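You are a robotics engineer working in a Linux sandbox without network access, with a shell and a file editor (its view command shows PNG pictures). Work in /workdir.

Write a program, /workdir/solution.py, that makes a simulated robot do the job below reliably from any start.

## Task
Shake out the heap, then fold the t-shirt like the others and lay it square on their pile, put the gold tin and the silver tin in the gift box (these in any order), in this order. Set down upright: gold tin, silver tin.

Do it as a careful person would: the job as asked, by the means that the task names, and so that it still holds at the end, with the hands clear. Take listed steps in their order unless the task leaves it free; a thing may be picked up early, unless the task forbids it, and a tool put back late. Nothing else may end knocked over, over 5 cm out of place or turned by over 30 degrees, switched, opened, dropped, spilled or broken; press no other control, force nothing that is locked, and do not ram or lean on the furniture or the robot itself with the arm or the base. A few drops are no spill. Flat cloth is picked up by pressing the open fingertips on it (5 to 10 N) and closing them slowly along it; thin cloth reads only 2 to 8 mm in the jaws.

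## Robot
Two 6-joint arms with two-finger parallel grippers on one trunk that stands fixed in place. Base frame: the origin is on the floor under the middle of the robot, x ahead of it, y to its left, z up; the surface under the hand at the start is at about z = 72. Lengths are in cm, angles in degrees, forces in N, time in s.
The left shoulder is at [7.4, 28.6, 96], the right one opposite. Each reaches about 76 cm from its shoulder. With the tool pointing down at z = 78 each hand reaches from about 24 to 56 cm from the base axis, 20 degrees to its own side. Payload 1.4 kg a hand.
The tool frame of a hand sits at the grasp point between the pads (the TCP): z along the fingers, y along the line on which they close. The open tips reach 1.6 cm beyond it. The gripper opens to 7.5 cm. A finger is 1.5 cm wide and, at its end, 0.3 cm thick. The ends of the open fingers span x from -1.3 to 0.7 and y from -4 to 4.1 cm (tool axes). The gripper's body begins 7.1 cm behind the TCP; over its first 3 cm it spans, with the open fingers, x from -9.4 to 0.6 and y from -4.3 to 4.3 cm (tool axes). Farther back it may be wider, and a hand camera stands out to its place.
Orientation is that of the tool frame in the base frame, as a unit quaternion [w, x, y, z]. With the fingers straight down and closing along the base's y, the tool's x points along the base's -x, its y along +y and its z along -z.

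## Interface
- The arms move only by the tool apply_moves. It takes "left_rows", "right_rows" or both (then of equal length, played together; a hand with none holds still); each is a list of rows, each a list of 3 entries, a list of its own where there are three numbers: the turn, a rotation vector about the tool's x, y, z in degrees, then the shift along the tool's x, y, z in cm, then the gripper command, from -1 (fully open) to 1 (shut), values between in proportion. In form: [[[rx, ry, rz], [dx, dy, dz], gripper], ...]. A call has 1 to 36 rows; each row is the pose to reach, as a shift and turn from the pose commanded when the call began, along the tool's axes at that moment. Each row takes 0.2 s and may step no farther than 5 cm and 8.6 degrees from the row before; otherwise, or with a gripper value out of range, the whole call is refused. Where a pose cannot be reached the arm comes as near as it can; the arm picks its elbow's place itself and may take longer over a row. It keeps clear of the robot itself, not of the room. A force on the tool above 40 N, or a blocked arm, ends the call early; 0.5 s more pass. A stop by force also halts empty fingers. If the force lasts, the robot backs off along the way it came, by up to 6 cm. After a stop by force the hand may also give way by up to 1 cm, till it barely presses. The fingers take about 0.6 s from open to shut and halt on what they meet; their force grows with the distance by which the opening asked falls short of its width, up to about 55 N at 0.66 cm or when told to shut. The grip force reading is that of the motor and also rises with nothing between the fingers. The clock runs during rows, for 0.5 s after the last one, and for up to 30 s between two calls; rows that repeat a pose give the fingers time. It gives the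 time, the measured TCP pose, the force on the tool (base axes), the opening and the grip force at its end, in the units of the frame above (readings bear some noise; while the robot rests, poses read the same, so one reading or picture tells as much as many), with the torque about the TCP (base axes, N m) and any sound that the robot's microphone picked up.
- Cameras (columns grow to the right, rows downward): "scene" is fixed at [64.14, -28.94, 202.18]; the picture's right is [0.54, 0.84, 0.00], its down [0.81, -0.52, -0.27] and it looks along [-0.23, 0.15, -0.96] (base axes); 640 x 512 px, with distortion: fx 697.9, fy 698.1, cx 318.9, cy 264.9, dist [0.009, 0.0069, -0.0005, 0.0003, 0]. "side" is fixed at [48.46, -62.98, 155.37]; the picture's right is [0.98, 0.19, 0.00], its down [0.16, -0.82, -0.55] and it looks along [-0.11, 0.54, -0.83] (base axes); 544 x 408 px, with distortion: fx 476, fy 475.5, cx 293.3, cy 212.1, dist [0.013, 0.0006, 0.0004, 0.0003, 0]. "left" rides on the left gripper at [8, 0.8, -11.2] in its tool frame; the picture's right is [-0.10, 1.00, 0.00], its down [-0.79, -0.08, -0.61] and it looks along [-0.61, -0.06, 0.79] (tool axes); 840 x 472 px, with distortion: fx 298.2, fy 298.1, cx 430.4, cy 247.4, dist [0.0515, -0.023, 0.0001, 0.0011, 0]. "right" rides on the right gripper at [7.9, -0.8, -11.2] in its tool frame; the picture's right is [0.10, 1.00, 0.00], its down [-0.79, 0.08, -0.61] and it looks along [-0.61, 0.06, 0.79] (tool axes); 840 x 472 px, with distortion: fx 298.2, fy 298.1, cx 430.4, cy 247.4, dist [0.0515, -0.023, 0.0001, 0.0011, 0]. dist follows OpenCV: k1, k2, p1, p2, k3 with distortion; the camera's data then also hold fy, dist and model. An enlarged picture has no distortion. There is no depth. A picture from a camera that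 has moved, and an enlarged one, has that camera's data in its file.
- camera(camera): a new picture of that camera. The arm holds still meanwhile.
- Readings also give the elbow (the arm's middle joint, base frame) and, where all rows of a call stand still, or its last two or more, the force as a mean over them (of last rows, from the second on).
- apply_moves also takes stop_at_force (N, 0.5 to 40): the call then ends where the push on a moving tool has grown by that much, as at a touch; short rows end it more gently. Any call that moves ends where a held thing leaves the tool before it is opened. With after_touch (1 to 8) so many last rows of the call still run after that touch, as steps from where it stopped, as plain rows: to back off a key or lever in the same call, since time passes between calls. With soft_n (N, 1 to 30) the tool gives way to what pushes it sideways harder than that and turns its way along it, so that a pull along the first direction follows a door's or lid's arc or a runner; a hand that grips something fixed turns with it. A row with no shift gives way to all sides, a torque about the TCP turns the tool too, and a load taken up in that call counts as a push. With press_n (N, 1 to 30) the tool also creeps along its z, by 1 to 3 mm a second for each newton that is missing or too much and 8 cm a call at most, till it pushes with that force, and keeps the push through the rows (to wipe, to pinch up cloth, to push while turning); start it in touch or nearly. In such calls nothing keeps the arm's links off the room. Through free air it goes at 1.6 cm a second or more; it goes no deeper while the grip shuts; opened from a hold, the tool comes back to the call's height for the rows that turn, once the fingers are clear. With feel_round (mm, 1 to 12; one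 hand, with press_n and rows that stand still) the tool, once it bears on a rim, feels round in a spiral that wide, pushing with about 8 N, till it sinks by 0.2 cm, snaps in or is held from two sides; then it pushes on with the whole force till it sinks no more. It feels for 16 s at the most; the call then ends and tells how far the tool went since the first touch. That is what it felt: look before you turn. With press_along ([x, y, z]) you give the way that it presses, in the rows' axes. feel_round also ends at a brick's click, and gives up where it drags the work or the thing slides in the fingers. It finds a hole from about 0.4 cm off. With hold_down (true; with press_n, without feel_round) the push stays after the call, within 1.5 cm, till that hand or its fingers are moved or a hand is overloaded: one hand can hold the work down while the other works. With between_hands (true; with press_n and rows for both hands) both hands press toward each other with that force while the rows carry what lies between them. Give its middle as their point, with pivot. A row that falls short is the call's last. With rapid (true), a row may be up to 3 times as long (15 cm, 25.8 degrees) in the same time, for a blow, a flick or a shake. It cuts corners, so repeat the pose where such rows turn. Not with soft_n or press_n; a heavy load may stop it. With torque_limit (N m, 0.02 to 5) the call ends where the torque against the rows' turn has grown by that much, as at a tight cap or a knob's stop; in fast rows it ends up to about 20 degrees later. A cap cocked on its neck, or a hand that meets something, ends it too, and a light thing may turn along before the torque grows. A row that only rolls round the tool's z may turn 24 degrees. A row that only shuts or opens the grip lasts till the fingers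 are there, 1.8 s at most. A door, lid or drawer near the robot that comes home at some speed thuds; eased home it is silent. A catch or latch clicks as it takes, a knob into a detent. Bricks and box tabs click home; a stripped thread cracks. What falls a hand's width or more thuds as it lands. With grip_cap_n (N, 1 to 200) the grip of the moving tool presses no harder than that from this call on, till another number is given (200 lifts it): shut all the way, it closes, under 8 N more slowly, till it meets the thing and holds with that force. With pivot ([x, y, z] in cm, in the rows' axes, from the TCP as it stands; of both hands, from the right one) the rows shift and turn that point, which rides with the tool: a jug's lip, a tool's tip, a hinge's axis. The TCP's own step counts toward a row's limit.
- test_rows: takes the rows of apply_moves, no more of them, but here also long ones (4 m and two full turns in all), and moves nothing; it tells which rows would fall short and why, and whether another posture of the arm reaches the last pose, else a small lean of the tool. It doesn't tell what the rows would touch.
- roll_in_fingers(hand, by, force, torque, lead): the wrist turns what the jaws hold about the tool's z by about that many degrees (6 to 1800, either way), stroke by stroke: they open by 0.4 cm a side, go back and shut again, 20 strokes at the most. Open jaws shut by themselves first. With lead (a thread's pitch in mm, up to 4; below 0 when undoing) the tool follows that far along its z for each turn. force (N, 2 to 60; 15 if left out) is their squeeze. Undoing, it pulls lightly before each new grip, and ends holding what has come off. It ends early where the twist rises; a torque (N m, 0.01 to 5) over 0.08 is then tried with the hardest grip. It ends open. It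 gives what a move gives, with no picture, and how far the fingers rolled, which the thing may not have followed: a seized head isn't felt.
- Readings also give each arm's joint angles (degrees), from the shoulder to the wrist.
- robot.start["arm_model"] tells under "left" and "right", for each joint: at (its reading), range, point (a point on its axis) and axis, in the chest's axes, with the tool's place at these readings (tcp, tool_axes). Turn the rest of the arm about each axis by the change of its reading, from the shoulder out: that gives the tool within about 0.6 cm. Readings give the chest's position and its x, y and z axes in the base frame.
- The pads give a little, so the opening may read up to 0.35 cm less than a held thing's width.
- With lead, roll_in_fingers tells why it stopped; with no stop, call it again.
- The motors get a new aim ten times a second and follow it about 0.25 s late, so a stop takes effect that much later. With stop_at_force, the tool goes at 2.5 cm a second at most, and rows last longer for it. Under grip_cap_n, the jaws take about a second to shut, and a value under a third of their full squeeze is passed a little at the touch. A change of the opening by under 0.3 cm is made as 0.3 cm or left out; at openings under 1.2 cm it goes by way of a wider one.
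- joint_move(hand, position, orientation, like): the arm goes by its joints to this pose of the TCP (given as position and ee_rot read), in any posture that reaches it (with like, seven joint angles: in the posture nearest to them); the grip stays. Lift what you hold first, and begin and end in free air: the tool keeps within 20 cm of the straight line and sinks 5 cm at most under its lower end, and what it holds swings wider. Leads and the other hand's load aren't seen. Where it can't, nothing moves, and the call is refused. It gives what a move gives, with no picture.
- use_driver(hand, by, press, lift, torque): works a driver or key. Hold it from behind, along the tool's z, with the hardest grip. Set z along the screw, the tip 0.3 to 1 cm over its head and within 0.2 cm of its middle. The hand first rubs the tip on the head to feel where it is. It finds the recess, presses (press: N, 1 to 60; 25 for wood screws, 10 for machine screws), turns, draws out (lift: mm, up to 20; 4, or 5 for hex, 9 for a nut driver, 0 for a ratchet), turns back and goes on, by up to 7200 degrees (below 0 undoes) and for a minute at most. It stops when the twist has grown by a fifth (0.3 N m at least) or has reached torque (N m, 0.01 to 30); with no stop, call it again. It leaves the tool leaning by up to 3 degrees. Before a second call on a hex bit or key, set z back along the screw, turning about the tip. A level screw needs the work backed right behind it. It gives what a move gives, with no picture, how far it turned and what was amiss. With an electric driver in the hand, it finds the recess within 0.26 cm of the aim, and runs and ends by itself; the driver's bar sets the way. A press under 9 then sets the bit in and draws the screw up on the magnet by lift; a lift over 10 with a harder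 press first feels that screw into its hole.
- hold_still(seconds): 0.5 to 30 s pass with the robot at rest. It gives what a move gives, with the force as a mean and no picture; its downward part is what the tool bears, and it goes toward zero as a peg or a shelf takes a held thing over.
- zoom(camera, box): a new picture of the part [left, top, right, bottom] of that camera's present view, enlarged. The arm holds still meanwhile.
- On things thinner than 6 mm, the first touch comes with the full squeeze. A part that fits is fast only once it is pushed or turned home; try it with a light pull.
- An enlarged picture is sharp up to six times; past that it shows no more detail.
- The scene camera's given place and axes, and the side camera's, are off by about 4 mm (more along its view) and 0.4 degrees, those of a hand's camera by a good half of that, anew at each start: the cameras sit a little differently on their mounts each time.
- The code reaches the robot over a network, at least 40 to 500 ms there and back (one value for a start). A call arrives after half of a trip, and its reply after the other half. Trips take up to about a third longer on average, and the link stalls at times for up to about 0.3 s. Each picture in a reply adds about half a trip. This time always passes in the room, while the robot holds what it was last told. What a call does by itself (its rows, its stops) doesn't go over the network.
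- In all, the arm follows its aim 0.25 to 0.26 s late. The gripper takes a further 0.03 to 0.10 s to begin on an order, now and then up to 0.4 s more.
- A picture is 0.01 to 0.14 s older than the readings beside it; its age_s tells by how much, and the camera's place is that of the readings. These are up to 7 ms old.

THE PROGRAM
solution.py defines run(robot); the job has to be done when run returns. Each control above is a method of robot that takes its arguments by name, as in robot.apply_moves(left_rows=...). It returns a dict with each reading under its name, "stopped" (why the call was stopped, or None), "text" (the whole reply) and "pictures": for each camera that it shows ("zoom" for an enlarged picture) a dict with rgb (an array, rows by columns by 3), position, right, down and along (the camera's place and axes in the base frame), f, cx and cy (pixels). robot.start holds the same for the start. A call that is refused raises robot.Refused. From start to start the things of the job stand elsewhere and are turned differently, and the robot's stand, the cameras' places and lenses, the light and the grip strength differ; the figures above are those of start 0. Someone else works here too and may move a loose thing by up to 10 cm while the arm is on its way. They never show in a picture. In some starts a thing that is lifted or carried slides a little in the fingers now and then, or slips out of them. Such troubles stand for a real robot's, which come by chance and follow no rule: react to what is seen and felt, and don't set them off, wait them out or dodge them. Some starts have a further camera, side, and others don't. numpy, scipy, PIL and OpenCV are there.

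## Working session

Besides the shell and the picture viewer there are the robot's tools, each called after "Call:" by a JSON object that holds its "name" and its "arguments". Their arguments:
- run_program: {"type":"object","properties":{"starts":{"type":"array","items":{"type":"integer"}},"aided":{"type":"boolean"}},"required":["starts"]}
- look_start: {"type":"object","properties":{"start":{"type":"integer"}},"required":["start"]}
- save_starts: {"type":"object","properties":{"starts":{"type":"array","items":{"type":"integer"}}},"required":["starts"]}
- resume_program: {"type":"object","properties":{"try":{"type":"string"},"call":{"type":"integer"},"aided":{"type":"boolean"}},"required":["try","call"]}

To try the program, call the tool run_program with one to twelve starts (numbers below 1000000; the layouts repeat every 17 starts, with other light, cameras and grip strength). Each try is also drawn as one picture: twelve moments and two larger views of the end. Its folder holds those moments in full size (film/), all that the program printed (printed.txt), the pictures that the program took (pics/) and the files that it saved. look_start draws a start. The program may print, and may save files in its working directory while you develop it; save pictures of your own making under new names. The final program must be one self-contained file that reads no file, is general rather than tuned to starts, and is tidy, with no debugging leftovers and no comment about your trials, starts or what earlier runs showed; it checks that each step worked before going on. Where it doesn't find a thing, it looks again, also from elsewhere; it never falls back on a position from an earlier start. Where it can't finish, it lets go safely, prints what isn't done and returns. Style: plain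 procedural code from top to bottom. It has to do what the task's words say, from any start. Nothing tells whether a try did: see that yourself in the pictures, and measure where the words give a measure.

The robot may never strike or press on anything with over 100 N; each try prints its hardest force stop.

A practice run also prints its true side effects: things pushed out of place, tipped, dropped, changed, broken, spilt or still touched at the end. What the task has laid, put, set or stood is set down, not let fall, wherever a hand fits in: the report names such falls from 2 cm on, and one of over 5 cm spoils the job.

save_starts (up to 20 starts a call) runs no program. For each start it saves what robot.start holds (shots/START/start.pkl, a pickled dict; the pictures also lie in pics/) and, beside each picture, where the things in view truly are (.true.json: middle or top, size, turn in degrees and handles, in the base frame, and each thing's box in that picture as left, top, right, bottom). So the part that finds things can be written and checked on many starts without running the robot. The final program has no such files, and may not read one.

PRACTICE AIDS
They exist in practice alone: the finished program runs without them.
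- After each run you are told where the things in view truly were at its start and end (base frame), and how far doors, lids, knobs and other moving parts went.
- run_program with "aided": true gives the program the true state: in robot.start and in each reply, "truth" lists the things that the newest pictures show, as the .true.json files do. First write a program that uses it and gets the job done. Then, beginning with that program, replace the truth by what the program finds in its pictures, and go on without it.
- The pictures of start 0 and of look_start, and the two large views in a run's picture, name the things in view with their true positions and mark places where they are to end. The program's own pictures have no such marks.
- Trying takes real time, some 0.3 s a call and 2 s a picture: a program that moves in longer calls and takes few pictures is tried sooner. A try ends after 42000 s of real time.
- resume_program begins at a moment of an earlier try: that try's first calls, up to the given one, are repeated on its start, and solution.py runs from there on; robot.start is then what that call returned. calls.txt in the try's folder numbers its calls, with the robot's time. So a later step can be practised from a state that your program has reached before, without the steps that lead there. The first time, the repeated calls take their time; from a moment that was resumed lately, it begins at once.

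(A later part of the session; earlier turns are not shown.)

```bash
cd /workdir && cat src/e_pile.py src/f_main.py src/x_debug.py
```

```text
# ---------------------------------------------------------------------- pile
# Only one hand reaches the pile. A fingertip pressed on the near margin of its
# board draws it between the arms like a trailer, and pushes it back afterwards.

HITCH, AXLE = 13.8, 42.0
STROKE = 13.0


def hitch_of(board, aside=0):
    return board[0] + turned((-HITCH, aside), board[1])


def trailed(board, aside, way):
    """The board's places while a point of its near margin goes straight along the way."""
    boards = [board]
    for _ in range(4):
        arm = hitch_of(boards[-1], aside) - boards[-1][0]
        angle = boards[-1][1] + math.degrees(turned(arm, 90) @ way / 4 / (HITCH * AXLE))
        boards.append((boards[-1][0] + arm + way / 4 - turned((-HITCH, aside), angle), angle))
    return boards


def board_miss(board, goal, leeway):
    return np.array([*(board[0] - goal[0]), board[1] - goal[1]]) / leeway


def board_stroke(board, goal, leeway):
    """The place along the margin and the way of the first of the fewest strokes that bring the board to the goal."""
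    def faults(strokes):
        now, found = board, []
        for number, (aside, *way) in enumerate(strokes.reshape(-1, 3)):
            boards = trailed(now, aside, np.array(way))
            now = boards[-1]
            excess = [math.hypot(*way) - STROKE, place['edge'] + 10 - now[0][0], now[0][1] - max(goal[0][1], board[0][1]) - 1]
            for hitch in (hitch_of(boards[0], aside), hitch_of(now, aside)):
                excess += [max(place['edge'] + 2, 26) - hitch[0], abs(distance(hitch, (6, -30)) - 41) - 16, abs(aside) - 7]
            found += [*np.maximum(excess, 0), 0.02 * aside, *np.multiply(way, 0.005 + 0.005 * number)]
        return np.array([*board_miss(now, goal, leeway), *found])

    fewest = 1 + int(distance(hitch_of(board), hitch_of(goal)) / (STROKE + 2))
    plans = [least_squares(faults, np.tile([0, *(hitch_of(goal) - hitch_of(board)) / count], count), max_nfev=25)
             for count in (fewest, fewest + 1)]
    best = min(plans, key=lambda found: found.cost + 0.04 * len(found.x)).x
    return np.clip(best[0], -7, 7), best[1:3]


def find_board(picture, board, least=0.012):
    view = top_view(picture, BOARD_TOP)
    shown = known(view) & ~morph(teal(view) | badge(view), cv2.MORPH_DILATE, 0.5)
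    shown &= depth_in(MAP, *board, BOARD_SIZE) > -9
    score = shown * (2.0 * ochre(view) - 1) * np.exp(-distance(MAP, picture['position']) / 25)
    expected = 0.0002 * np.clip(depth_in(MAP, *board, BOARD_SIZE), -9, 9)
    fit = fit_rectangle(score + expected, BOARD_SIZE, board[0], 7, board[1] + np.arange(-25, 26, 5), None)
    log('board', board[:2], fit[:2], 100 * fit[2])
    dump('board', view, lines=[turned(np.array([(1, 1), (1, -1), (-1, -1), (-1, 1)]) * BOARD_SIZE / 2, fit[1]) + fit[0]], box=(board[0][0] - 25, board[0][0] + 25, board[0][1] - 25, board[0][1] + 25))
    return fit[:2] if fit[2] > least else None


def hitch_depth(picture, hitch, angle, level):
    """How much farther along the board the hitch lies than thought, from a close look at the edge."""
    view, steps = top_view(picture, level), np.arange(-4, 3, 0.125)
    rays = hitch + turned(np.dstack(np.meshgrid(steps + HITCH - BOARD_SIZE[0] / 2, np.arange(-5, 5.1, 0.5))), angle)
    first = sample(ochre(view), rays).argmax(1)
    bare = sample(pale(view, 0.2), rays[np.arange(len(rays)), np.maximum(first - 6, 0)]) & (first > 0)
    return np.clip(np.median(steps[first[bare]]), -2.5, 2.5) if bare.sum() > 2 else None


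def finger_at(hitch, angle, side, lean, z):
    """The shut fingertip at the hitch, flat side to the pile and leaning away from it, with the wrist clear of the trunk."""
    aslant = np.clip(outward('right', hitch) - angle, -50, np.interp(distance(hitch, (6, -30)), (24, 34), (10, 50)))
    return tips_on(at('right', (*hitch, z + 1.7), angle + aslant, lean / unit(aslant)[0], side - aslant, 0), z)


def drag_board(robot, board, aside, way):
    """One brisk stroke, since the fingertip creeps on the board while it is under load."""
    boards = trailed(board, aside, way)
    stroke = [(hitch_of(moved, aside), moved[1]) for moved in boards]
    hitch, inward, along = stroke[0][0], unit(board[1]), unit(heading(way))
    side = min((-90, 90), key=lambda side: max(abs(a + side - outward('right', spot)) for spot, a in stroke))
    pushing = along @ inward
    lean = 20 + 3.5 * pushing

    def finger(depth, z):
        return finger_at(hitch + depth * inward, board[1], side, lean, z)

    move(robot, {'right': finger(-1.7, PILE_TOP + 4), 'rows': 3})
    move(robot, {'right': finger(-0.7, BOARD_TOP + 2)}, step=2)
    seen = hitch_depth(snap(robot, 'right'), hitch, board[1], BOARD_TOP) or 0
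    level = BOARD_TOP + touch_down(robot, 'right', finger(seen, BOARD_TOP))
    closer = hitch_depth(snap(robot, 'right'), hitch, board[1], level + 0.3)
    depth = (seen if closer is None else closer) + 0.3 - 0.2 * pushing
    log('stroke', aside, way, boards[-1], seen, closer, level)
    if level < BOARD_TOP + 2:
        stroke.append((stroke[-1][0] + (3.8 - 2 * pushing) * along, stroke[-1][1]))
        poses = [finger_at(spot + depth * inward, angle, side, lean, level) for spot, angle in stroke]
        force = 8 - 2.5 * along @ unit(poses[0][BEARING])
        play(robot, plan([{'right': finger(depth, level + up), 'rows': 2} for up in (1, 0)]
                         + [{'right': pressing('right', pose, force)} for pose in poses]
                         + [{'rows': 1}, {'right': shifted(poses[-2], (0, 0, 1)), 'rows': 2}], 3.4, 7))
        place['pile'] = boards[-2]
    move(robot, {'right': here('right', (*-unit(place['pile'][1]), 4))}, lifted(13, 'right'), step=3)


def slide_board(robot, goal, leeway):
    for looks in range(22):
        hitch = hitch_of(place['pile'])
        out = min(distance(hitch, (6, -30)) - 4, distance(place['pile'][0], (6, -30)) - 12, 47)
        spot = (6, -30) + max(out, 23) * unit(outward('right', hitch))
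        move(robot, lifted(max(0, 88 - position('right')[2]), 'right'), {'right': at('right', (*spot, 88), opening=7.5)})
        seen = find_board(snap(robot, 'right'), place['pile'])
        place['pile'] = seen or locate_pile(robot)
        if seen and distance(hitch_of(seen), hitch) < 6:
            place.setdefault('pile home', seen)
            *off, askew = board_miss(seen, goal, leeway)
            if max(math.hypot(*off), abs(askew)) < np.clip(looks / 9, 1, 1.3):
                park(robot, 'right')
                return
            drag_board(robot, seen, *board_stroke(seen, goal, leeway))
    raise Failed('the board with the pile did not get to its place')


def fetch_board(robot, packet):
    """Brings the pile where both hands reach it, beside the folded shirt and clear of the table's edge."""
    slide_board(robot, (np.array([max(place['edge'] + 12, 42), packet[1] - 30.5]), -75), (6, 2.2, 20))


def put_board_back(robot):
    if 'pile home' in place:
        slide_board(robot, place['pile home'], (2.8, 2.8, 18))


def take_packet(robot, view, shirt, chest, angle):
    """Lifts the folded shirt by its near edge; gives how far its foot and that edge lie from the word on its chest."""
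    foot = np.mean([(end_of(shirt, chest - aside * unit(angle + 90), angle + 180) - chest) @ unit(angle) for aside in (5.5, 7.5)])
    edges = {hand: (end_of(shirt, chest + (foot + max(GRIP[hand], 3.5)) * unit(angle), angle - 90) - chest) @ unit(angle + 90)
             for hand in HANDS}
    near = np.mean(list(edges.values()))
    log('take packet', foot, edges)
    for hand, yaw in (('right', angle + 168), ('left', angle)):
        across = np.clip(near, edges[hand] - 0.7, edges[hand] + 0.7)
        spot = chest + turned((foot + GRIP[hand], across), angle)
        inward = unit(angle + 90 + wrap(yaw - angle, 180))
        room = distance(place['things'], spot - 13 * unit(yaw)).min(initial=9)  # for the camera on the hand
        tilt = np.interp(room, (4, 7), (21, 34)) if hand == 'left' else 19
        if not any(pinch(robot, view, {hand: on_table(hand, spot + 0.8 * inward + turned(deeper, angle), yaw, tilt)},
                         6.5, 7, inward, TABLE + 1.5) for deeper in ((0, 0), (SIDE[hand], 1.5))):
            raise Failed('the fingers did not catch the folded shirt')
        held_at[hand] = turned(misfit[hand], -angle) + (GRIP[hand] - PILE_SIZE[0] / 2 - 0.3 * SIDE[hand], across - near)
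    lift_packet(robot, (chest + (foot + PILE_SIZE[0] / 2) * unit(angle), angle, TABLE))
    return foot, near


def lift_packet(robot, target):
    carry(robot, *(side_line(target, *where) for where in ((-4, 10), (2, 24), (-1, PILE_TOP + 32 - target[2]))), step=3.5)


def see_pile(robot, centre, z):
    view = overview(robot, z, (distance(MAP, centre + (6, 0)) < 5))
    found = patches(morph(cloth_colour(view) | badge(view), cv2.MORPH_CLOSE, 0.5) & (distance(MAP, centre) < 24), 60)
    if not found:
        raise Failed('the pile is out of sight')
    dump('laid', view, found[:1])
    return view, min(found, key=lambda patch: distance(MAP[patch], centre).min())


def top_edges(view, centre, direction, side):
    """How far the top shirt's side lies beyond the pile's, at the foot and at the collar; 0 where an arm hides it.

    The shirt ends at another colour or in the shade of its fold.
    """
    steps = np.arange(7.25, 20, 0.25)
    beyond = []
    for start in centre + np.outer((-8, 5), unit(direction)):
        rays = sample(view, start + turned(np.dstack(np.meshgrid(steps, np.arange(-1.5, 1.6, 0.5))), direction + side))
        light = np.median(np.append(view[teal(view) & (distance(MAP, start) < 9), 1], 0))
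        end = np.argmax((teal(rays).mean(0) < 0.5) | (rays[..., 1].mean(0) < 0.87 * light) | (steps == steps[-1]))
        hidden = known(rays[:, end]).mean() < 0.5
        beyond.append(max(steps[end] - PILE_SIZE[1] / 2, 0 if hidden else -9))
    return np.array(beyond)


def fold_onto_pile(robot, centre, direction, wanted, foot, near, skew):
    """Folds the hanging shirt on the pile, looks before letting go, and lifts and lays it again till it fits."""
    middle = wanted + turned((foot + PILE_SIZE[0] / 2, near + 9), direction)
    turn, high = 0, 21.3 - 1.6 * np.clip(near + 10.5, -1, 1)
    for tries_left in (3, 2, 1, 0):
        target = (middle, direction + turn, PILE_TOP)
        fold_sides(robot, target, 11.5, high)
        view, shirt = see_pile(robot, centre, PILE_TOP + 1.5)
        zoom(robot, 'held', centre, PILE_TOP, ('scene',))
        chest, upward, length = lettering(view, shirt, direction)
        off = (turned(chest - wanted, -direction) + (0, (length - WORD) / 2 - 0.4)) * (length > 4.5)
        askew = (upward - skew - direction) * (length > 9)
        wide = top_edges(view, centre, direction, 90)
        log('HELD', off, askew, wide, 'by', turned(middle - wanted, -direction), turn, high, 'word', length)
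        if not tries_left or (abs(off).max() < 1.1 and abs(askew) < 6 and abs(wide).max() < 1.4):
            return target
        lift_packet(robot, target)
        middle, turn = middle - 0.75 * turned(np.clip(off, -3, 3), direction), turn - 0.5 * np.clip(askew, -12, 12)
        high = np.clip(high - 1.6 * (wide.mean() - off[1]), 16, 23)


def lay_on_pile(robot):
    view, before = see_pile(robot, place['pile'][0], PILE_TOP)
    chest, direction = chest_of(view, before & (depth_in(MAP, *place['pile'], PILE_SIZE) > -1), place['pile'][1])
    centre = chest + turned((3.5, -0.4), direction)
    log('pile', centre, direction, place['pile'])
    view, shirt, chest, angle, middle, upward = see_packet(robot)
    skew, wanted = upward - angle, centre - middle * unit(direction)
    foot, near = take_packet(robot, view, shirt, chest, angle)
    place['on the pile'] = True
    leave_folded(robot, fold_onto_pile(robot, centre, direction, wanted, foot, near, skew))
    view, shirt = see_pile(robot, centre, PILE_TOP + 1.5)
    zoom(robot, 'laid', centre, PILE_TOP, ('scene',))
    log('TRUE', shirt_truth(), [(t['centre'][:2], t['yaw']) for k, t in TRUTH.items() if 'folded' in k])
    chest, upward = chest_of(view, shirt, direction)
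    sides = np.array([top_edges(view, centre, direction, side) for side in (-90, 90)])
    beside = ~before & (depth_in(MAP, centre, direction, PILE_SIZE) < 0)
    out = cv2.distanceTransform(np.uint8(beside), cv2.DIST_L2, 3)[shirt & teal(view)].max() / PIXELS
    log('ONPILE', turned(chest - wanted, -direction), upward - skew - direction, 'out', out, sides.ravel(), 'crease', creases(view, chest, upward))
    if (out > 1.6 or sides.min() < -2.6 or sides.sum(0).max() < -2.4 or distance(chest, wanted) > 2.2
            or abs(upward - skew - direction) > 9 or creases(view, chest, upward) > 4):
        raise Failed('the shirt does not lie neat on the pile')


def take_off_pile(robot):
    """Lifts a shirt that came out badly off the pile and lays it on the table."""
    spot = place['pile'][0]
    view, _ = see_pile(robot, spot, PILE_TOP + 1.5)
    if not any(pinch(robot, view, {'right': shifted(on_table('right', spot), (0, 0, PILE_TOP - TABLE + up))}, 4, 5,
                     level=PILE_TOP + 1.5) for up in (1.2, 0.3)):
        raise Failed('the shirt does not lie neat on the pile')
    set_down(robot)


# ------------------------------------------------------------------- the job

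def fold_shirt(robot):
    if abs(place['slant']) > 15:
        raise Failed('the table does not lie in front of both arms')
    place['pile'] = locate_pile(robot)
    park(robot, 'right')
    clear_table(robot)
    take_heap(robot)
    for tries_left in range(7, -1, -1):
        try:
            fetch_board(robot, fold_on_table(robot))
            lay_on_pile(robot)
            return
        except Failed as trouble:
            log('TROUBLE', str(trouble))
            if not tries_left:
                raise
        if distance(place['pile'][0], place.get('pile home', place['pile'])[0]) > 5:
            set_down(robot)
            if place.get('on the pile'):
                take_off_pile(robot)
            put_board_back(robot)


def put_tray_back(robot):
    if 'middle' in place:
        slide_tray(robot, place['tray home'], 2.5)


def attempt(robot, what, step, *arguments):
    try:
        step(robot, *arguments)
        return True
    except (Failed, robot.Refused) as trouble:
        print('Not done: %s; %s.' % (what, trouble))
        log('TROUBLE', what, str(trouble))
        set_down(robot)
        return False


def run(robot):
    reading.update(robot.start)
    for hand in HANDS:
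        take_measured_pose(hand)
    if not attempt(robot, 'anything of the job', survey):
        return
    attempt(robot, 'folding the shirt onto the pile', fold_shirt)
    attempt(robot, "putting the pile's board back", put_board_back)
    attempt(robot, 'putting the tray back', put_tray_back)
    for kind in ('gold', 'silver'):
        attempt(robot, 'putting the %s tin in the gift box' % kind, put_tin_in_box, kind)


import os, time
START = int(os.getcwd().split('start')[-1].split('_')[0]) if 'start' in os.getcwd() else 0
_LOG = open('log.txt', 'w')
NCALL = [0]
LIMIT = [9500]
TRUTH = {}
def log(*a):
    def f(v):
        if isinstance(v, (np.ndarray, float, np.floating)): return np.round(np.asarray(v, float), 2 if np.ndim(v) == 0 else 1).tolist()
        if isinstance(v, (tuple, list)): return [f(x) for x in v]
        if isinstance(v, dict): return {k: f(x) for k, x in v.items()}
        return v
    print(*[f(v) for v in a], file=_LOG, flush=True)
def note_truth(r):
    for t in r.get('truth', []) if isinstance(r.get('truth'), list) else []:
        if 'centre' in t: TRUTH[t['name'] + (' %d' % round((t['centre'][2] - 73.6) / 2.1) if t['name'].startswith('folded') else '')] = t
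def shirt_truth():
    return TRUTH.get('teal promo t-shirt', {})
def which(p):
    if 'own_corners' not in shirt_truth(): return None
    c = np.array(shirt_truth()['own_corners']); d = np.linalg.norm(c[:, :len(p)] - p, axis=1)
    return 'HHSS'[d.argmin()] + '%d:%.0f' % (d.argmin(), d.min())
class Spy:
    def __init__(s, robot):
        s.robot = robot; s.start = robot.start; s.Refused = robot.Refused; s.t0 = time.time(); note_truth(robot.start)
    def __getattr__(s, name):
        def call(**k):
            import sys
            f = sys._getframe(1); names = []
            while f and f.f_code.co_name not in ('run', '_run'):
                if f.f_code.co_name not in ('play', 'move', 'go', 'snap', 'overview', '<listcomp>', '<dictcomp>'): names.append(f.f_code.co_name)
                f = f.f_back
            if time.time() - s.t0 > LIMIT[0]: raise TimeoutError('time')
            r = getattr(s.robot, name)(**k); NCALL[0] += 1; note_truth(r)
            tag = '%d %s' % (NCALL[0], '<'.join(names[:2]))
            if name == 'apply_moves':
                parts = []
                for h in HANDS:
                    if h + '_rows' in k:
                        w, x, y, z = r[h + '_ee_rot']
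                        e = np.degrees((Rotation.from_quat([x, y, z, w]).inv() * Rotation.from_matrix(rotation(aimed[h]))).magnitude())
                        parts.append('%s %s e%s %.0f° F%s w%.2f' % (h[0], ','.join('%.1f' % v for v in aimed[h][:3]) + ',' + ','.join('%.0f' % v for v in aimed[h][3:6]), ','.join('%.1f' % v for v in np.array(r[h + '_position']) - aimed[h][:3]), e, ','.join('%.0f' % v for v in r[h + '_ft_force']), r[h + '_grip_width']))
                log(tag, 't=%.0f/%.0f' % (r['time'], time.time() - s.t0), ' | '.join(parts))
                extra = [l for l in r['text'].split('\n') if not l.startswith(('time', 'left_', 'right_', 'chest', 'truth')) and 'joints allow' not in l and 'stops so far' not in l]
                if extra or r['stopped']: log('    TEXT', (r['stopped'] or '')[:110], ' | '.join(extra)[:300])
            else:
                t = shirt_truth()
                log(tag, k.get('camera', name), *([np.array(t['own_corners']).round().astype(int).tolist(), 'neck', t.get('neck'), 'open', t.get('lies_open')] if t and k.get('camera') == 'scene' and 'own_corners' in t else []))
            return r
        return call
def dump(name, view, masks=(), points=(), box=(10, 95, -75, 45), lines=()):
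    im = np.clip(np.nan_to_num(view) * 215, 0, 255).astype(np.uint8)[:, :, ::-1].copy()
    px = lambda p: (int((p[1] + 110) * PIXELS), int((p[0] + 40) * PIXELS))
    a, b = px((box[0], box[2])), px((box[1], box[3]))
    if box == (10, 95, -75, 45):
        import pickle
        with open('d_%03d_%s.pkl' % (NCALL[0], name), 'wb') as f:
            pickle.dump({'view': np.float16(view[a[1]:b[1], a[0]:b[0]]), 'truth': shirt_truth(), 'place': {k: v for k, v in place.items() if k != 'free'}, 'aimed': aimed, 'reading': {k: v for k, v in reading.items() if k not in ('pictures', 'truth', 'text')}}, f)
    for m, c in zip(masks, ((0, 255, 255), (255, 0, 255), (0, 128, 255))):
        cv2.drawContours(im, cv2.findContours(m.astype(np.uint8), cv2.RETR_LIST, cv2.CHAIN_APPROX_NONE)[0], -1, c, 1)
    for p in points: cv2.circle(im, px(p), 4, (0, 0, 255), -1)
    for P in lines: cv2.polylines(im, [np.array([px(p) for p in P])], True, (0, 0, 255), 1)
    t = shirt_truth()
    if 'own_corners' in t:
        for i, p in enumerate(t['own_corners']): cv2.circle(im, px(p), 3, (255, 128, 0) if i < 2 else (255, 255, 255), -1)
        if t.get('neck'): cv2.circle(im, px(t['neck']), 3, (0, 255, 0), -1)
    cv2.imwrite('v_%03d_%s.png' % (NCALL[0], name), im[max(a[1], 0):b[1], max(a[0], 0):b[0]][::-1, ::-1])


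def resume(robot, run, call):
    import pickle, glob
    robot = Spy(robot); reading.update(robot.start)
    f = max(x for x in glob.glob('/workdir/runs/%s_start%d/d_*.pkl' % (run, START)) if int(x.split('d_')[-1][:3]) <= call)
    d = pickle.load(open(f, 'rb')); place.update(d['place']); aimed.update(d['aimed'])
    reading.update(robot.hold_still(seconds=0.5))
    place['free'] = (MAP_X > max(place['edge'] + 1, 23)) & (MAP_Y < place['middle'] + 28) & (depth_in(MAP, *place['tray'][:2], TRAY_SIZE) < -1)
    for hand in HANDS:
        take_measured_pose(hand); aimed[hand][OPENING] = 0 if gap(hand) < 1.5 else gap(hand)
    return robot


def zoom(robot, name, centre, z, cams=('scene', 'side'), reach=20):
    for cam in [c for c in cams if c in place['cameras']]:
        p = CAMS.get(cam) or CAMS.setdefault(cam, snap(robot, cam))
        u, v = project(p, np.array([*centre, z])); h = p['f'] * reach / (np.array([*centre, z]) - p['position']).dot(p['along'])
        H, W = p['rgb'].shape[:2]
        if not (10 < u < W - 10 and 10 < v < H - 10): continue
        r = robot.zoom(camera=cam, box=[max(0, int(u - h)), max(0, int(v - h)), min(W, int(u + h)), min(H, int(v + h))])['pictures']['zoom']
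        cv2.imwrite('z_%03d_%s_%s.png' % (NCALL[0], name, cam), r['rgb'][:, :, ::-1])
CAMS = {}



_run = run
def run(robot):
    try: _run(Spy(robot))
    except TimeoutError: print('TIME')
```

```bash
cd /workdir && cat src/c_things.py
```

```text
# ------------------------------------------------------------------ survey

def look_at(robot, hand, spot, height=29):
    """A picture from a hand that stands back from the spot, so that its fingers don't hide it."""
    bearing = outward(hand, spot)
    out = np.clip(distance(spot, (6, 30 * SIDE[hand])) - 0.6 * height, 26, 50)
    pose = at(hand, (*(np.array([6, 30 * SIDE[hand]]) + out * unit(bearing)), TABLE + height), bearing, 20, 0, 7.5)
    move(robot, {hand: here(hand, (0, 0, max(0, 88 - position(hand)[2])))}, {hand: pose})
    return snap(robot, hand)


def locate_tray(robot, near=None):
    """The tray's middle and the direction from its tins to its box."""
    for camera in ('scene', 'left', 'right'):
        picture = snap(robot, camera) if camera == 'scene' else look_at(robot, camera, (45, 0) if near is None else near)
        box = find_box(picture)
        guess = box[0] if box else near
        tray = None if guess is None else find_tray(picture, guess, range(-90, 90, 5))
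        if camera in HANDS:
            park(robot, camera)
        if tray:
            return tray
    raise Failed('the tray was not found')


def locate_pile(robot):
    for bearing in (-45, -15, -80, -115):
        picture = look_at(robot, 'right', (6, -30) + 52 * unit(bearing))
        rough = find_pile(picture)
        pile = rough and find_pile(look_at(robot, 'right', rough[0]))
        if pile:
            return pile[:2]
    raise Failed('the pile was not found')


def things_in(picture):
    """The dark or coloured things on the table to the left of the tray."""
    view = top_view(picture, TABLE + 1.5)
    striking = ((view.mean(-1) < 0.42) | (view.min(-1) < 0.6 * view.max(-1))) & ~cloth_colour(view)
    table = MAP @ unit(place['slant']) > place['edge'] + 2
    beside = MAP_Y > MAP_Y[depth_in(MAP, *place['tray'][:2], TRAY_SIZE) > 0].max() + 4
    return morph(striking, cv2.MORPH_OPEN, 0.75) & table & beside


def survey(robot):
    """Finds the tray, the table's edge and what else stands in the way."""
    def smeared(mask, along_x, along_y):
        return cv2.dilate(np.uint8(mask), np.ones((2 * along_x * PIXELS + 1, 2 * along_y * PIXELS + 1))) > 0

    place['cameras'] = list(robot.start['pictures'])
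    park(robot, *HANDS)
    tray = place['tray'] = locate_tray(robot)
    place['tray home'] = rim_of((tray[0], max(tray[1], -9)))
    picture = snap(robot, 'scene')
    place['slant'], place['edge'] = find_edge(top_view(picture, TABLE), tray)
    things = things_in(picture)
    # A hand's camera adds what glare or the picture's border hides, but it may be some cm off along its view.
    more = things_in(look_at(robot, 'left', (36, 26), 36))
    things |= smeared(morph(more & ~smeared(things, 7, 2), cv2.MORPH_OPEN, 0.75), 5, 0)
    place['things'] = MAP[::3, ::3][things[::3, ::3]]
    dump('survey', top_view(picture, TABLE + 1.5), [things])
    park(robot, 'left')


# -------------------------------------------------------------------- tray

RIM = (0.2 - TRAY_SIZE[0] / 2, 0)


def rim_of(tray):
    """The place on the near rim where the tray is held, and the tray's direction."""
    return np.array([*(tray[0] + turned(RIM, tray[1])), tray[1]])


def tray_passes(start, end, room):
    """Whether the tray clears the other things while its rim goes straight from start to end."""
    return not any((depth_in(place['things'], rim[:2] - turned(RIM, rim[2]), rim[2], TRAY_SIZE) > -room).any()
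                   for rim in np.linspace(start, end, 9)[1:])


def tray_route(start, end):
    """The rim's way round the other things, with one bend as far to the left as may be."""
    low, high = sorted((start[1], end[1]))
    for room in (1.5, 0.5):
        for y in np.arange(high, low - 0.1, -1.5):
            bend = np.array([max(start[0], end[0]), y, 0])
            if tray_passes(start, bend, room) and tray_passes(bend, end, room):
                return [bend, end]
    return None


def tray_parking():
    """A free place for the tray's rim, far out to the left of the place where the shirt is folded."""
    spots = [np.array([x, y, 0]) for x in np.arange(40, 63, 1.5) for y in np.arange(8, 27, 1.5)
             if distance((x, y), (6, 30)) < 56]
    for spot in sorted(spots, key=lambda spot: -spot[1] - 0.25 * spot[0]):
        if tray_passes(spot, spot, 2.5) and tray_route(rim_of(place['tray']), spot):
            return spot
    raise Failed('there is no free place for the tray')


def on_rim(rim, lift=0, opening=None):
    tilt = np.interp(rim[0], (20, 28), (-16, -0.1))
    return tips_on(at('left', (*rim[:2], TABLE + 3), max(rim[2], -9), tilt, -90, opening), TRAY_FLOOR + lift)


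def drag_tray(robot, rim, goal, error):
    """Takes the tray by its near rim and slides it to the goal; the hand's readings are off by the error."""
    pressed = pressing('left', on_rim(rim, 0, 3), 3)
    move(robot, {'left': on_rim(rim, 7, 3), 'rows': 3}, {'left': on_rim(rim, 2.5, 3)})
    move(robot, {'left': on_rim(rim, 0, 3)}, {'left': pressed}, {'left': shifted(pressed, opening=0), 'rows': 4},
         {'left': on_rim(rim, 0.5, 0)}, step=1.2)
    if 0.1 < gap('left') < 0.8:
        legs = [{'left': on_rim(bend + error, 0.6)} for bend in tray_route(rim - error, goal) or [goal]]
        if move(robot, *legs, step=2, turn=4):
            move(robot, {**legs[-1], 'rows': 2})
    let_go(robot, 'left')


def slide_tray(robot, goal, leeway):
    for _ in range(8):
        rim = start = rim_of(place['tray'])
        if distance(place['tray'][0], goal[:2] - turned(RIM, goal[2])) < leeway and abs(rim[2] - goal[2]) < 9:
            return
        for _ in range(3):
            move(robot, {'left': on_rim(rim, 14, 7.5)}, {'left': on_rim(rim, 7.5, 7.5)})
            seen = find_tray(snap(robot, 'left'), rim[:2] - turned(RIM, rim[2]), np.arange(-40, 41, 5) + rim[2], 0.14)
            rim, before = rim_of(seen) if seen else rim - (4, 0, 0), rim
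            if seen and distance(rim, before) < 3:
                drag_tray(robot, rim, goal, (rim - start) * (1, 1, 0) * (distance(rim, start) < 3 and start[0] < 50))
                break
        near = position('left')[:2] - turned(RIM, yaw_of('left') + 90)
        park(robot, 'left')
        place['tray'] = locate_tray(robot, near)
        log('tray', place['tray'], goal)
    raise Failed('the tray did not get to its place')


def clear_table(robot):
    """Slides the tray aside, which leaves room for the shirt between the arms."""
    slide_tray(robot, tray_parking(), 4.5)
    things = place['things'][place['things'][:, 0] < 68]
    place['middle'] = np.clip(things[:, 1].min(initial=place['tray'][0][1] - TRAY_SIZE[1] / 2) - 28, -17, -10)
    place['free'] = ((MAP_X > max(place['edge'] + 1, 23)) & (MAP_Y < place['middle'] + 28)
                     & (depth_in(MAP, *place['tray'][:2], TRAY_SIZE) < -1))


# -------------------------------------------------------------------- tins

def locate_tin(robot, kind):
    centre = place['tray'][0]
    for camera in ('scene', 'left', 'right'):
        picture = snap(robot, camera) if camera == 'scene' else look_at(robot, camera, centre)
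        tin, box = find_tin(picture, kind, centre, 22), find_box(picture)
        if camera in HANDS:
            park(robot, camera)
        if tin is not None and box:
            return tin, box, find_tin(picture, 'silver' if kind == 'gold' else 'gold', centre, 22)
    raise Failed('the %s tin was not found' % kind)


def in_box(tin, box):
    return tin is not None and depth_in(tin, *box[:2], BOX_SIZE) > 1


def grip_bearings(hand, tin, box, other):
    """Bearings, first those at which the open fingers pass farthest from the box and the other tin."""
    def room(bearing):
        fingers = np.array([tin + side * 3.8 * unit(bearing + 90) for side in (1, -1)])
        from_tin = 9 if other is None else distance(fingers, other).min() - TIN_RADIUS
        return min(2.5, from_tin, -depth_in(fingers, *box[:2], BOX_SIZE).max())

    straight = outward(hand, tin)
    return sorted(straight + np.arange(-100, 101, 10), key=lambda bearing: abs(bearing - straight) / 80 - room(bearing))


def put_tin_in_box(robot, kind):
    grip = TRAY_FLOOR + TIN_HEIGHT - 1
    for _ in range(5):
        tin, box, other = locate_tin(robot, kind)
        if in_box(tin, box):
            return
        hand = min(HANDS, key=lambda hand: distance(box[0], (6, 30 * SIDE[hand])))
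        if max(distance(spot, (6, 30 * SIDE[hand])) for spot in (tin, box[0])) > 64:
            raise Failed('the tin or the box is out of reach')
        bearing = outward(hand, box[0])
        spread = 7 / (1.6 + abs(unit(bearing - box[1])).max())
        offset = spread * unit(bearing)
        if in_box(other, box):
            offset = max((offset, -offset), key=lambda offset: distance(box[0] + offset, other))
        tilt = max(0, *(at(hand, (*spot, grip + 7))[TILT] for spot in (tin, box[0] + offset)))

        def pose(spot, z, yaw, opening=np.nan):
            return np.array([*spot, z, yaw, tilt, 0, opening])

        bearings = [b for b in grip_bearings(hand, tin, box, other) if joint_margin(hand, pose(tin, grip + 5, b)) > 6]
        taking = next((b for b in bearings if reaches(robot, hand, pose(tin - (0.5, 0), grip - 0.5, b))), bearing)
        move(robot, {hand: pose(tin, grip + 12, taking, 7.5)}, {hand: pose(tin, grip + 5, taking)})
        seen = find_tin(snap(robot, hand), kind, tin, 3.5)
        if seen is not None:
            move(robot, {hand: pose(seen, grip + 4, taking, 6.8)}, {hand: pose(seen, grip, taking)}, step=2)
        if seen is not None and np.linalg.norm(position(hand) - (*seen, grip)) < 1.3:
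            move(robot, {hand: here(hand, opening=0), 'rows': 5}, grip_cap_n=25)
            taken_at = position(hand)[2]
            if abs(gap(hand) - 2 * TIN_RADIUS) < 0.7 and move(
                    robot, {hand: here(hand, (0, 0, 7))}, {hand: pose(box[0] + offset, taken_at + 7, bearing)}, step=2.5):
                box = find_box(snap(robot, hand), box[0]) or box
                move(robot, {hand: pose(box[0] + offset, taken_at + 6.5, bearing)})
                down = pose(box[0] + offset, taken_at + BOX_FLOOR - TRAY_FLOOR, bearing)
                move(robot, {hand: down}, {hand: pressing(hand, down, 2)}, step=1.5)
            move(robot, {hand: here(hand, opening=np.clip(gap(hand) + 1.4, 5.4, 7.5))}, grip_cap_n=200)
            move(robot, {hand: here(hand, (0, 0, 8))}, step=2.5)
        park(robot, hand)
    raise Failed('the %s tin did not get into the box' % kind)
```

```bash
cd /workdir && cat src/b_vision.py
```

```text
# ------------------------------------------------------------------ vision
# Pictures are redrawn as maps of a level plane; what a camera doesn't show is NaN.

PIXELS = 4
MAP_X, MAP_Y = np.meshgrid(np.arange(-40, 100, 1 / PIXELS), np.arange(-110, 70, 1 / PIXELS), indexing='ij')
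MAP = np.stack([MAP_X, MAP_Y], -1).astype(np.float32)


def turned(points, degrees):
    c, s = unit(degrees)
    return np.asarray(points, float) @ np.array([[c, s], [-s, c]])


def distance(a, b):
    return np.linalg.norm(np.asarray(a)[..., :2] - np.asarray(b)[..., :2], axis=-1)


def project(picture, points):
    offset = np.asarray(points, np.float32) - np.float32(picture['position'])
    depth = offset @ np.float32(picture['along'])
    depth = np.where(depth < 1, np.nan, depth)
    x, y = offset @ np.float32(picture['right']) / depth, offset @ np.float32(picture['down']) / depth
    k1, k2, p1, p2, k3 = picture.get('dist', (0, 0, 0, 0, 0))
    r2 = x * x + y * y
    scale = np.where(r2 > 3.2, np.nan, 1 + r2 * (k1 + r2 * (k2 + r2 * k3)))
    u = x * scale + 2 * p1 * x * y + p2 * (r2 + 2 * x * x)
    v = y * scale + p1 * (r2 + 2 * y * y) + 2 * p2 * x * y
    return np.stack([picture['cx'] + picture['f'] * u, picture['cy'] + picture.get('fy', picture['f']) * v], -1)


def balanced(rgb):
    """The colours scaled so that the light table is white."""
    rgb = cv2.GaussianBlur(rgb, (0, 0), 0.7).astype(np.float32)
    some = rgb[::4, ::4].reshape(-1, 3)
    some = some[some.min(1) > 0.6 * some.max(1)]
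    return rgb / np.median(some[some.sum(1) >= np.percentile(some.sum(1), 60)], 0)


def blank_gripper(picture, hand):
    half = gap(hand) / 2
    finger = [(0.9, -0.2, 1.9), (0.9, 0.5, 1.9), (-1.5, -0.2, 1.9), (1, 3.4, -5), (1, -0.3, -6), (-5, -0.3, -4)]
    parts = [[(x, side * (half + y), z) for x, y, z in finger] for side in (1, -1)]
    parts.append([(x, side * max(4.6, half + 3.2), z) for side in (1, -1) for x, z in ((1, -5.8), (-1, -9), (-6, -4))])
    for part in parts:
        pixels = project(picture, position(hand) + np.array(part) @ measured_axes(hand).T)
        outline = cv2.convexHull(np.int32(pixels[~np.isnan(pixels).any(1)]))
        cv2.fillConvexPoly(picture['colour'], outline, (np.nan,) * 3)


def snap(robot, camera):
    picture = dict(robot.camera(camera=camera)['pictures'][camera])
    picture['colour'] = balanced(picture['rgb'])
    if camera in HANDS:
        blank_gripper(picture, camera)
    return picture


def top_view(picture, z):
    pixels = project(picture, np.dstack([MAP, np.full_like(MAP[..., 0], z)]))
    return cv2.remap(picture['colour'], np.nan_to_num(pixels, nan=-99).astype(np.float32), None, cv2.INTER_LINEAR,
                     borderValue=(np.nan,) * 3)


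def known(view):
    return ~np.isnan(view[..., 0])


def teal(view):
    r, g, b = np.moveaxis(view, -1, 0)
    return (g - r > 0.18 * (g + r)) & (b > 0.8 * g) & (b < 1.2 * g) & (g > 0.05)


def red(view):
    r, g, b = np.moveaxis(view, -1, 0)
    return (r > 1.7 * g) & (r > 1.7 * b) & (g < 1.45 * b) & (r > 0.12)


def ochre(view):
    """The gold tin, the wooden board and the badge on the shirts."""
    r, g, b = np.moveaxis(view, -1, 0)
    return (r > 1.45 * b) & (g > 1.2 * b) & (r > 1.03 * g) & (r < 1.7 * g) & (r > 0.15)


def pale(view, least=0.6):
    return (view.min(-1) > 0.75 * view.max(-1)) & (view.mean(-1) > least)


def morph(mask, operation, radius):
    size = 2 * int(round(radius * PIXELS)) + 1
    disc = cv2.getStructuringElement(cv2.MORPH_ELLIPSE, (size, size))
    return cv2.morphologyEx(mask.astype(np.uint8), operation, disc) > 0


def patches(mask, least):
    """The connected patches of at least that area, largest first, with their holes filled."""
    outlines = cv2.findContours(mask.astype(np.uint8), cv2.RETR_EXTERNAL, cv2.CHAIN_APPROX_NONE)[0]
    outlines = [o for o in outlines if cv2.contourArea(o) >= least * PIXELS ** 2]
    return [cv2.drawContours(np.zeros(mask.shape, np.uint8), [o], -1, 1, -1) > 0
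            for o in sorted(outlines, key=cv2.contourArea, reverse=True)]


def sample(image, points):
    index = np.round((np.asarray(points) - MAP[0, 0]) * PIXELS).astype(int)
    return image[np.clip(index[..., 0], 0, image.shape[0] - 1), np.clip(index[..., 1], 0, image.shape[1] - 1)]


def grid(reach):
    steps = np.arange(-int(reach * PIXELS), int(reach * PIXELS) + 1) / PIXELS
    return np.stack(np.meshgrid(steps, steps, indexing='ij'), -1)


def depth_in(points, centre, angle, size):
    """How far the points lie inside a rectangle; below zero outside it."""
    return np.min(np.array(size) / 2 - abs(turned(points - np.asarray(centre), -angle)), -1)


def fit_rectangle(score, size, near, reach, angles, band=1.5):
    """The centre, angle and quality of the rectangle with most score inside and least outside its border.

    Only a band along the border counts; with none, the whole inside does.
    """
    offsets = grid(int(math.hypot(*size) / 2 + 2))
    near = np.round(np.asarray(near[:2], float) * PIXELS) / PIXELS
    window = np.nan_to_num(sample(score, near + grid(offsets.max() + reach))).astype(np.float32)

    def best_at(angle):
        depth = depth_in(offsets, (0, 0), angle, size)
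        kernel = np.float32(np.clip(3 * depth, -1, 1) * np.clip(band - abs(depth), 0, 1) if band else depth > 0)
        response = cv2.matchTemplate(window, kernel, cv2.TM_CCORR) / abs(kernel).sum()
        return near + grid(reach).reshape(-1, 2)[response.argmax()], float(angle), float(response.max())

    rough = max(map(best_at, angles), key=lambda fit: fit[2])
    return max(map(best_at, rough[1] + np.arange(-3, 3.1, 0.5)), key=lambda fit: fit[2])


# ------------------------------------------------------ tray, box and tins

TRAY_SIZE, TRAY_FLOOR = (27.0, 15.0), 72.4
BOX_SIZE, BOX_FLOOR, BOX_RIM = (12.5, 12.5), 72.8, 77.4
TIN_RADIUS, TIN_HEIGHT = 2.05, 5.8


def footprint(picture, colour, low, high):
    """1 under an upright thing of this colour, -1 beside it and 0 where the picture doesn't tell."""
    views = [top_view(picture, z) for z in (low, high)]
    beside = (known(views[0]) & ~colour(views[0])) | (known(views[1]) & ~colour(views[1]))
    return (colour(views[0]) & colour(views[1])).astype(np.float32) - beside


def find_box(picture, near=None):
    score = footprint(picture, red, TRAY_FLOOR + 0.2, BOX_RIM)
    guesses = [MAP[patch].mean(0) for patch in patches(score > 0, 40)[:4]] if near is None else [near]
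    fits = [fit_rectangle(score, BOX_SIZE, guess, 11, range(-45, 45, 5)) for guess in guesses]
    best = max(fits, key=lambda fit: fit[2], default=None)
    return best if best and best[2] > (0.62 if near is None else 0.35) else None


def find_tray(picture, near, angles, least=0.25):
    view = top_view(picture, TRAY_FLOOR + 0.3)
    around = view.mean(-1)[(distance(MAP, near) < 24) & pale(view, 0.3)]
    light = np.percentile(around, 70) if len(around) else 1
    score = np.clip((0.68 - view.mean(-1) / light) / 0.15, -1, 1) * (view.min(-1) > 0.6 * view.max(-1))
    fit = fit_rectangle(score, TRAY_SIZE, near, 12, angles)
    return fit if fit[2] > least else None


def find_tin(picture, kind, near, reach):
    """The middle of the gold or the silver tin, from the outline of its lid, sides and foot, or None."""
    eye, lid = np.array(picture['position']), TRAY_FLOOR + TIN_HEIGHT
    view = top_view(picture, lid)
    slopes = np.stack(np.gradient(cv2.GaussianBlur(np.log(view + 0.1), (0, 0), 0.6), axis=(0, 1)), -1)
    spots = np.round(np.asarray(near[:2]) * PIXELS) / PIXELS + grid(reach)

    def edge(angle, depth):
        points = eye[:2] + (spots + TIN_RADIUS * unit(angle) - eye[:2]) * (eye[2] - lid) / (eye[2] - lid + depth)
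        slope = np.nan_to_num(sample(slopes, points))
        across, along = (np.linalg.norm(slope @ unit(angle + turn), axis=-1) for turn in (0, 90))
        return (across - along) / (np.hypot(across, along) + 0.05)

    close = eye[2] < lid + 30
    outline = [(angle, 0) for angle in range(0, 360, 15)]
    if close:
        front = heading(eye[:2] - near[:2])
        outline += [(front + side * 80, depth) for side in (1, -1) for depth in (1, 2, 3, 4, 5)]
        outline += [(front + angle, TIN_HEIGHT) for angle in range(-75, 76, 15)]
    colour = ochre(view) if kind == 'gold' else pale(view, 0.15 if close else 0.42)
    share = np.mean([sample(colour, spots + 1.4 * unit(angle)) for angle in range(0, 360, 30)], 0)
    score = np.mean([edge(*point) for point in outline], 0) * np.clip(share / 0.6, 0, 1)
    log('tin', kind, score.max())
    return spots[score > 0.95 * score.max()].mean(0) if score.max() > (0.22 if close else 0.38) else None


def find_edge(view, tray):
    """The direction across the table's near edge and the edge's distance from the robot's axis."""
    shade = np.where(pale(view, 0.2), np.log(view.mean(-1) + 0.05), np.nan)
    along = np.arange(-45, 45, 0.5)[:, None]
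    steps = []
    for angle in range(round(tray[1]) - 28, round(tray[1]) + 29):
        across = tray[0] @ unit(angle) + np.arange(-32, -10, 0.25)[:, None, None]
        lines = sample(shade, across * unit(angle) + (along + tray[0] @ unit(angle + 90)) * unit(angle + 90))
        rises = np.clip(np.minimum(lines[6:], lines[5:-1]) - np.maximum(lines[:-6], lines[1:-5]), -0.2, 0.2)
        seam = np.clip(lines[5:-1] - np.fmin(lines[2:-4], lines[3:-3]), 0, 0.2)
        score = np.nansum((rises + seam) * (lines[6:] > -0.35), 1)
        steps.append((score.max(), angle, float(across[score.argmax() + 3, 0, 0])))
    return max(steps)[1:]


# ----------------------------------------------------------- pile and table

PILE_SIZE, PILE_TOP = (24.4, 21.5), 78.8
BOARD_SIZE, BOARD_TOP = (30.0, 25.0), 72.6


def cloth_colour(view):
    """The shirts' teal with their print."""
    plain = teal(view)
    return plain | (known(view) & morph(plain, cv2.MORPH_CLOSE, 0.75))


def badge(view):
    return morph(ochre(view) & morph(teal(view), cv2.MORPH_CLOSE, 5), cv2.MORPH_OPEN, 0.5)


def find_pile(picture):
    """The middle of the shirts that lie on a board and the direction from their badge to their collar, or None."""
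    score = footprint(picture, lambda view: cloth_colour(view) | badge(view), BOARD_TOP + 1, PILE_TOP - 1)
    view = top_view(picture, BOARD_TOP)
    board = morph(ochre(view) & ~badge(view), cv2.MORPH_OPEN, 0.25)

    def margin(patch):
        return (morph(patch, cv2.MORPH_DILATE, 5) & ~patch & board).sum() / PIXELS ** 2

    found = [patch for patch in patches(score > 0, 80) if margin(patch) > 40]
    log('margins', [margin(patch) for patch in patches(score > 0, 80)])
    if not found:
        return None
    centre, angle, quality = fit_rectangle(score, (23, 23), MAP[max(found, key=margin)].mean(0), 9, range(-45, 45, 5))
    mark = badge(top_view(picture, PILE_TOP)) & (depth_in(MAP, centre, angle, (23, 23)) > 0)
    if quality < 0.2 or mark.sum() < 4 * PIXELS ** 2:
        return None
    upward = heading(centre - MAP[mark].mean(0))
    return fit_rectangle(score, PILE_SIZE, centre, 3, upward + wrap(angle - upward, 90) + np.arange(-5, 6, 5))


def arm_shadow(picture, z):
    """The part of the map that the arms hide from a fixed camera."""
    shadow = np.zeros(MAP_X.shape, np.uint8)
    eye = np.array(picture['position'])
    for hand in HANDS:
        axes = measured_axes(hand)
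        wrist = position(hand) - 4.4 * axes[:, 0] - 14 * axes[:, 2]
        elbow = np.array(reading[hand + '_elbow'])
        chain = [(6, 30 * SIDE[hand], 96), elbow, wrist - 8 * axes[:, 2], wrist, wrist + axes @ (12, 0, 2)]
        for point in np.vstack([np.linspace(a, b, 10) for a, b in zip(chain, chain[1:])]):
            scale = (eye[2] - z) / max(eye[2] - point[2], 10)
            row, column = (eye[:2] + (point[:2] - eye[:2]) * scale - MAP[0, 0]) * PIXELS
            cv2.circle(shadow, (int(column), int(row)), int(6 * scale * PIXELS), 1, -1)
    return shadow > 0


def overview(robot, z, wanted):
    """The scene camera's map, filled in from the side camera where it lacks something wanted."""
    view = np.full((*MAP_X.shape, 3), np.nan, np.float32)
    for camera in ('scene', 'side'):
        if camera in place['cameras'] and (wanted & ~known(view)).sum() > 8 * PIXELS ** 2:
            picture = snap(robot, camera)
            more = top_view(picture, z)
            fresh = ~known(view) & (~arm_shadow(picture, z) | cloth_colour(more) | badge(more))
            view[fresh] = more[fresh]
    return view
```

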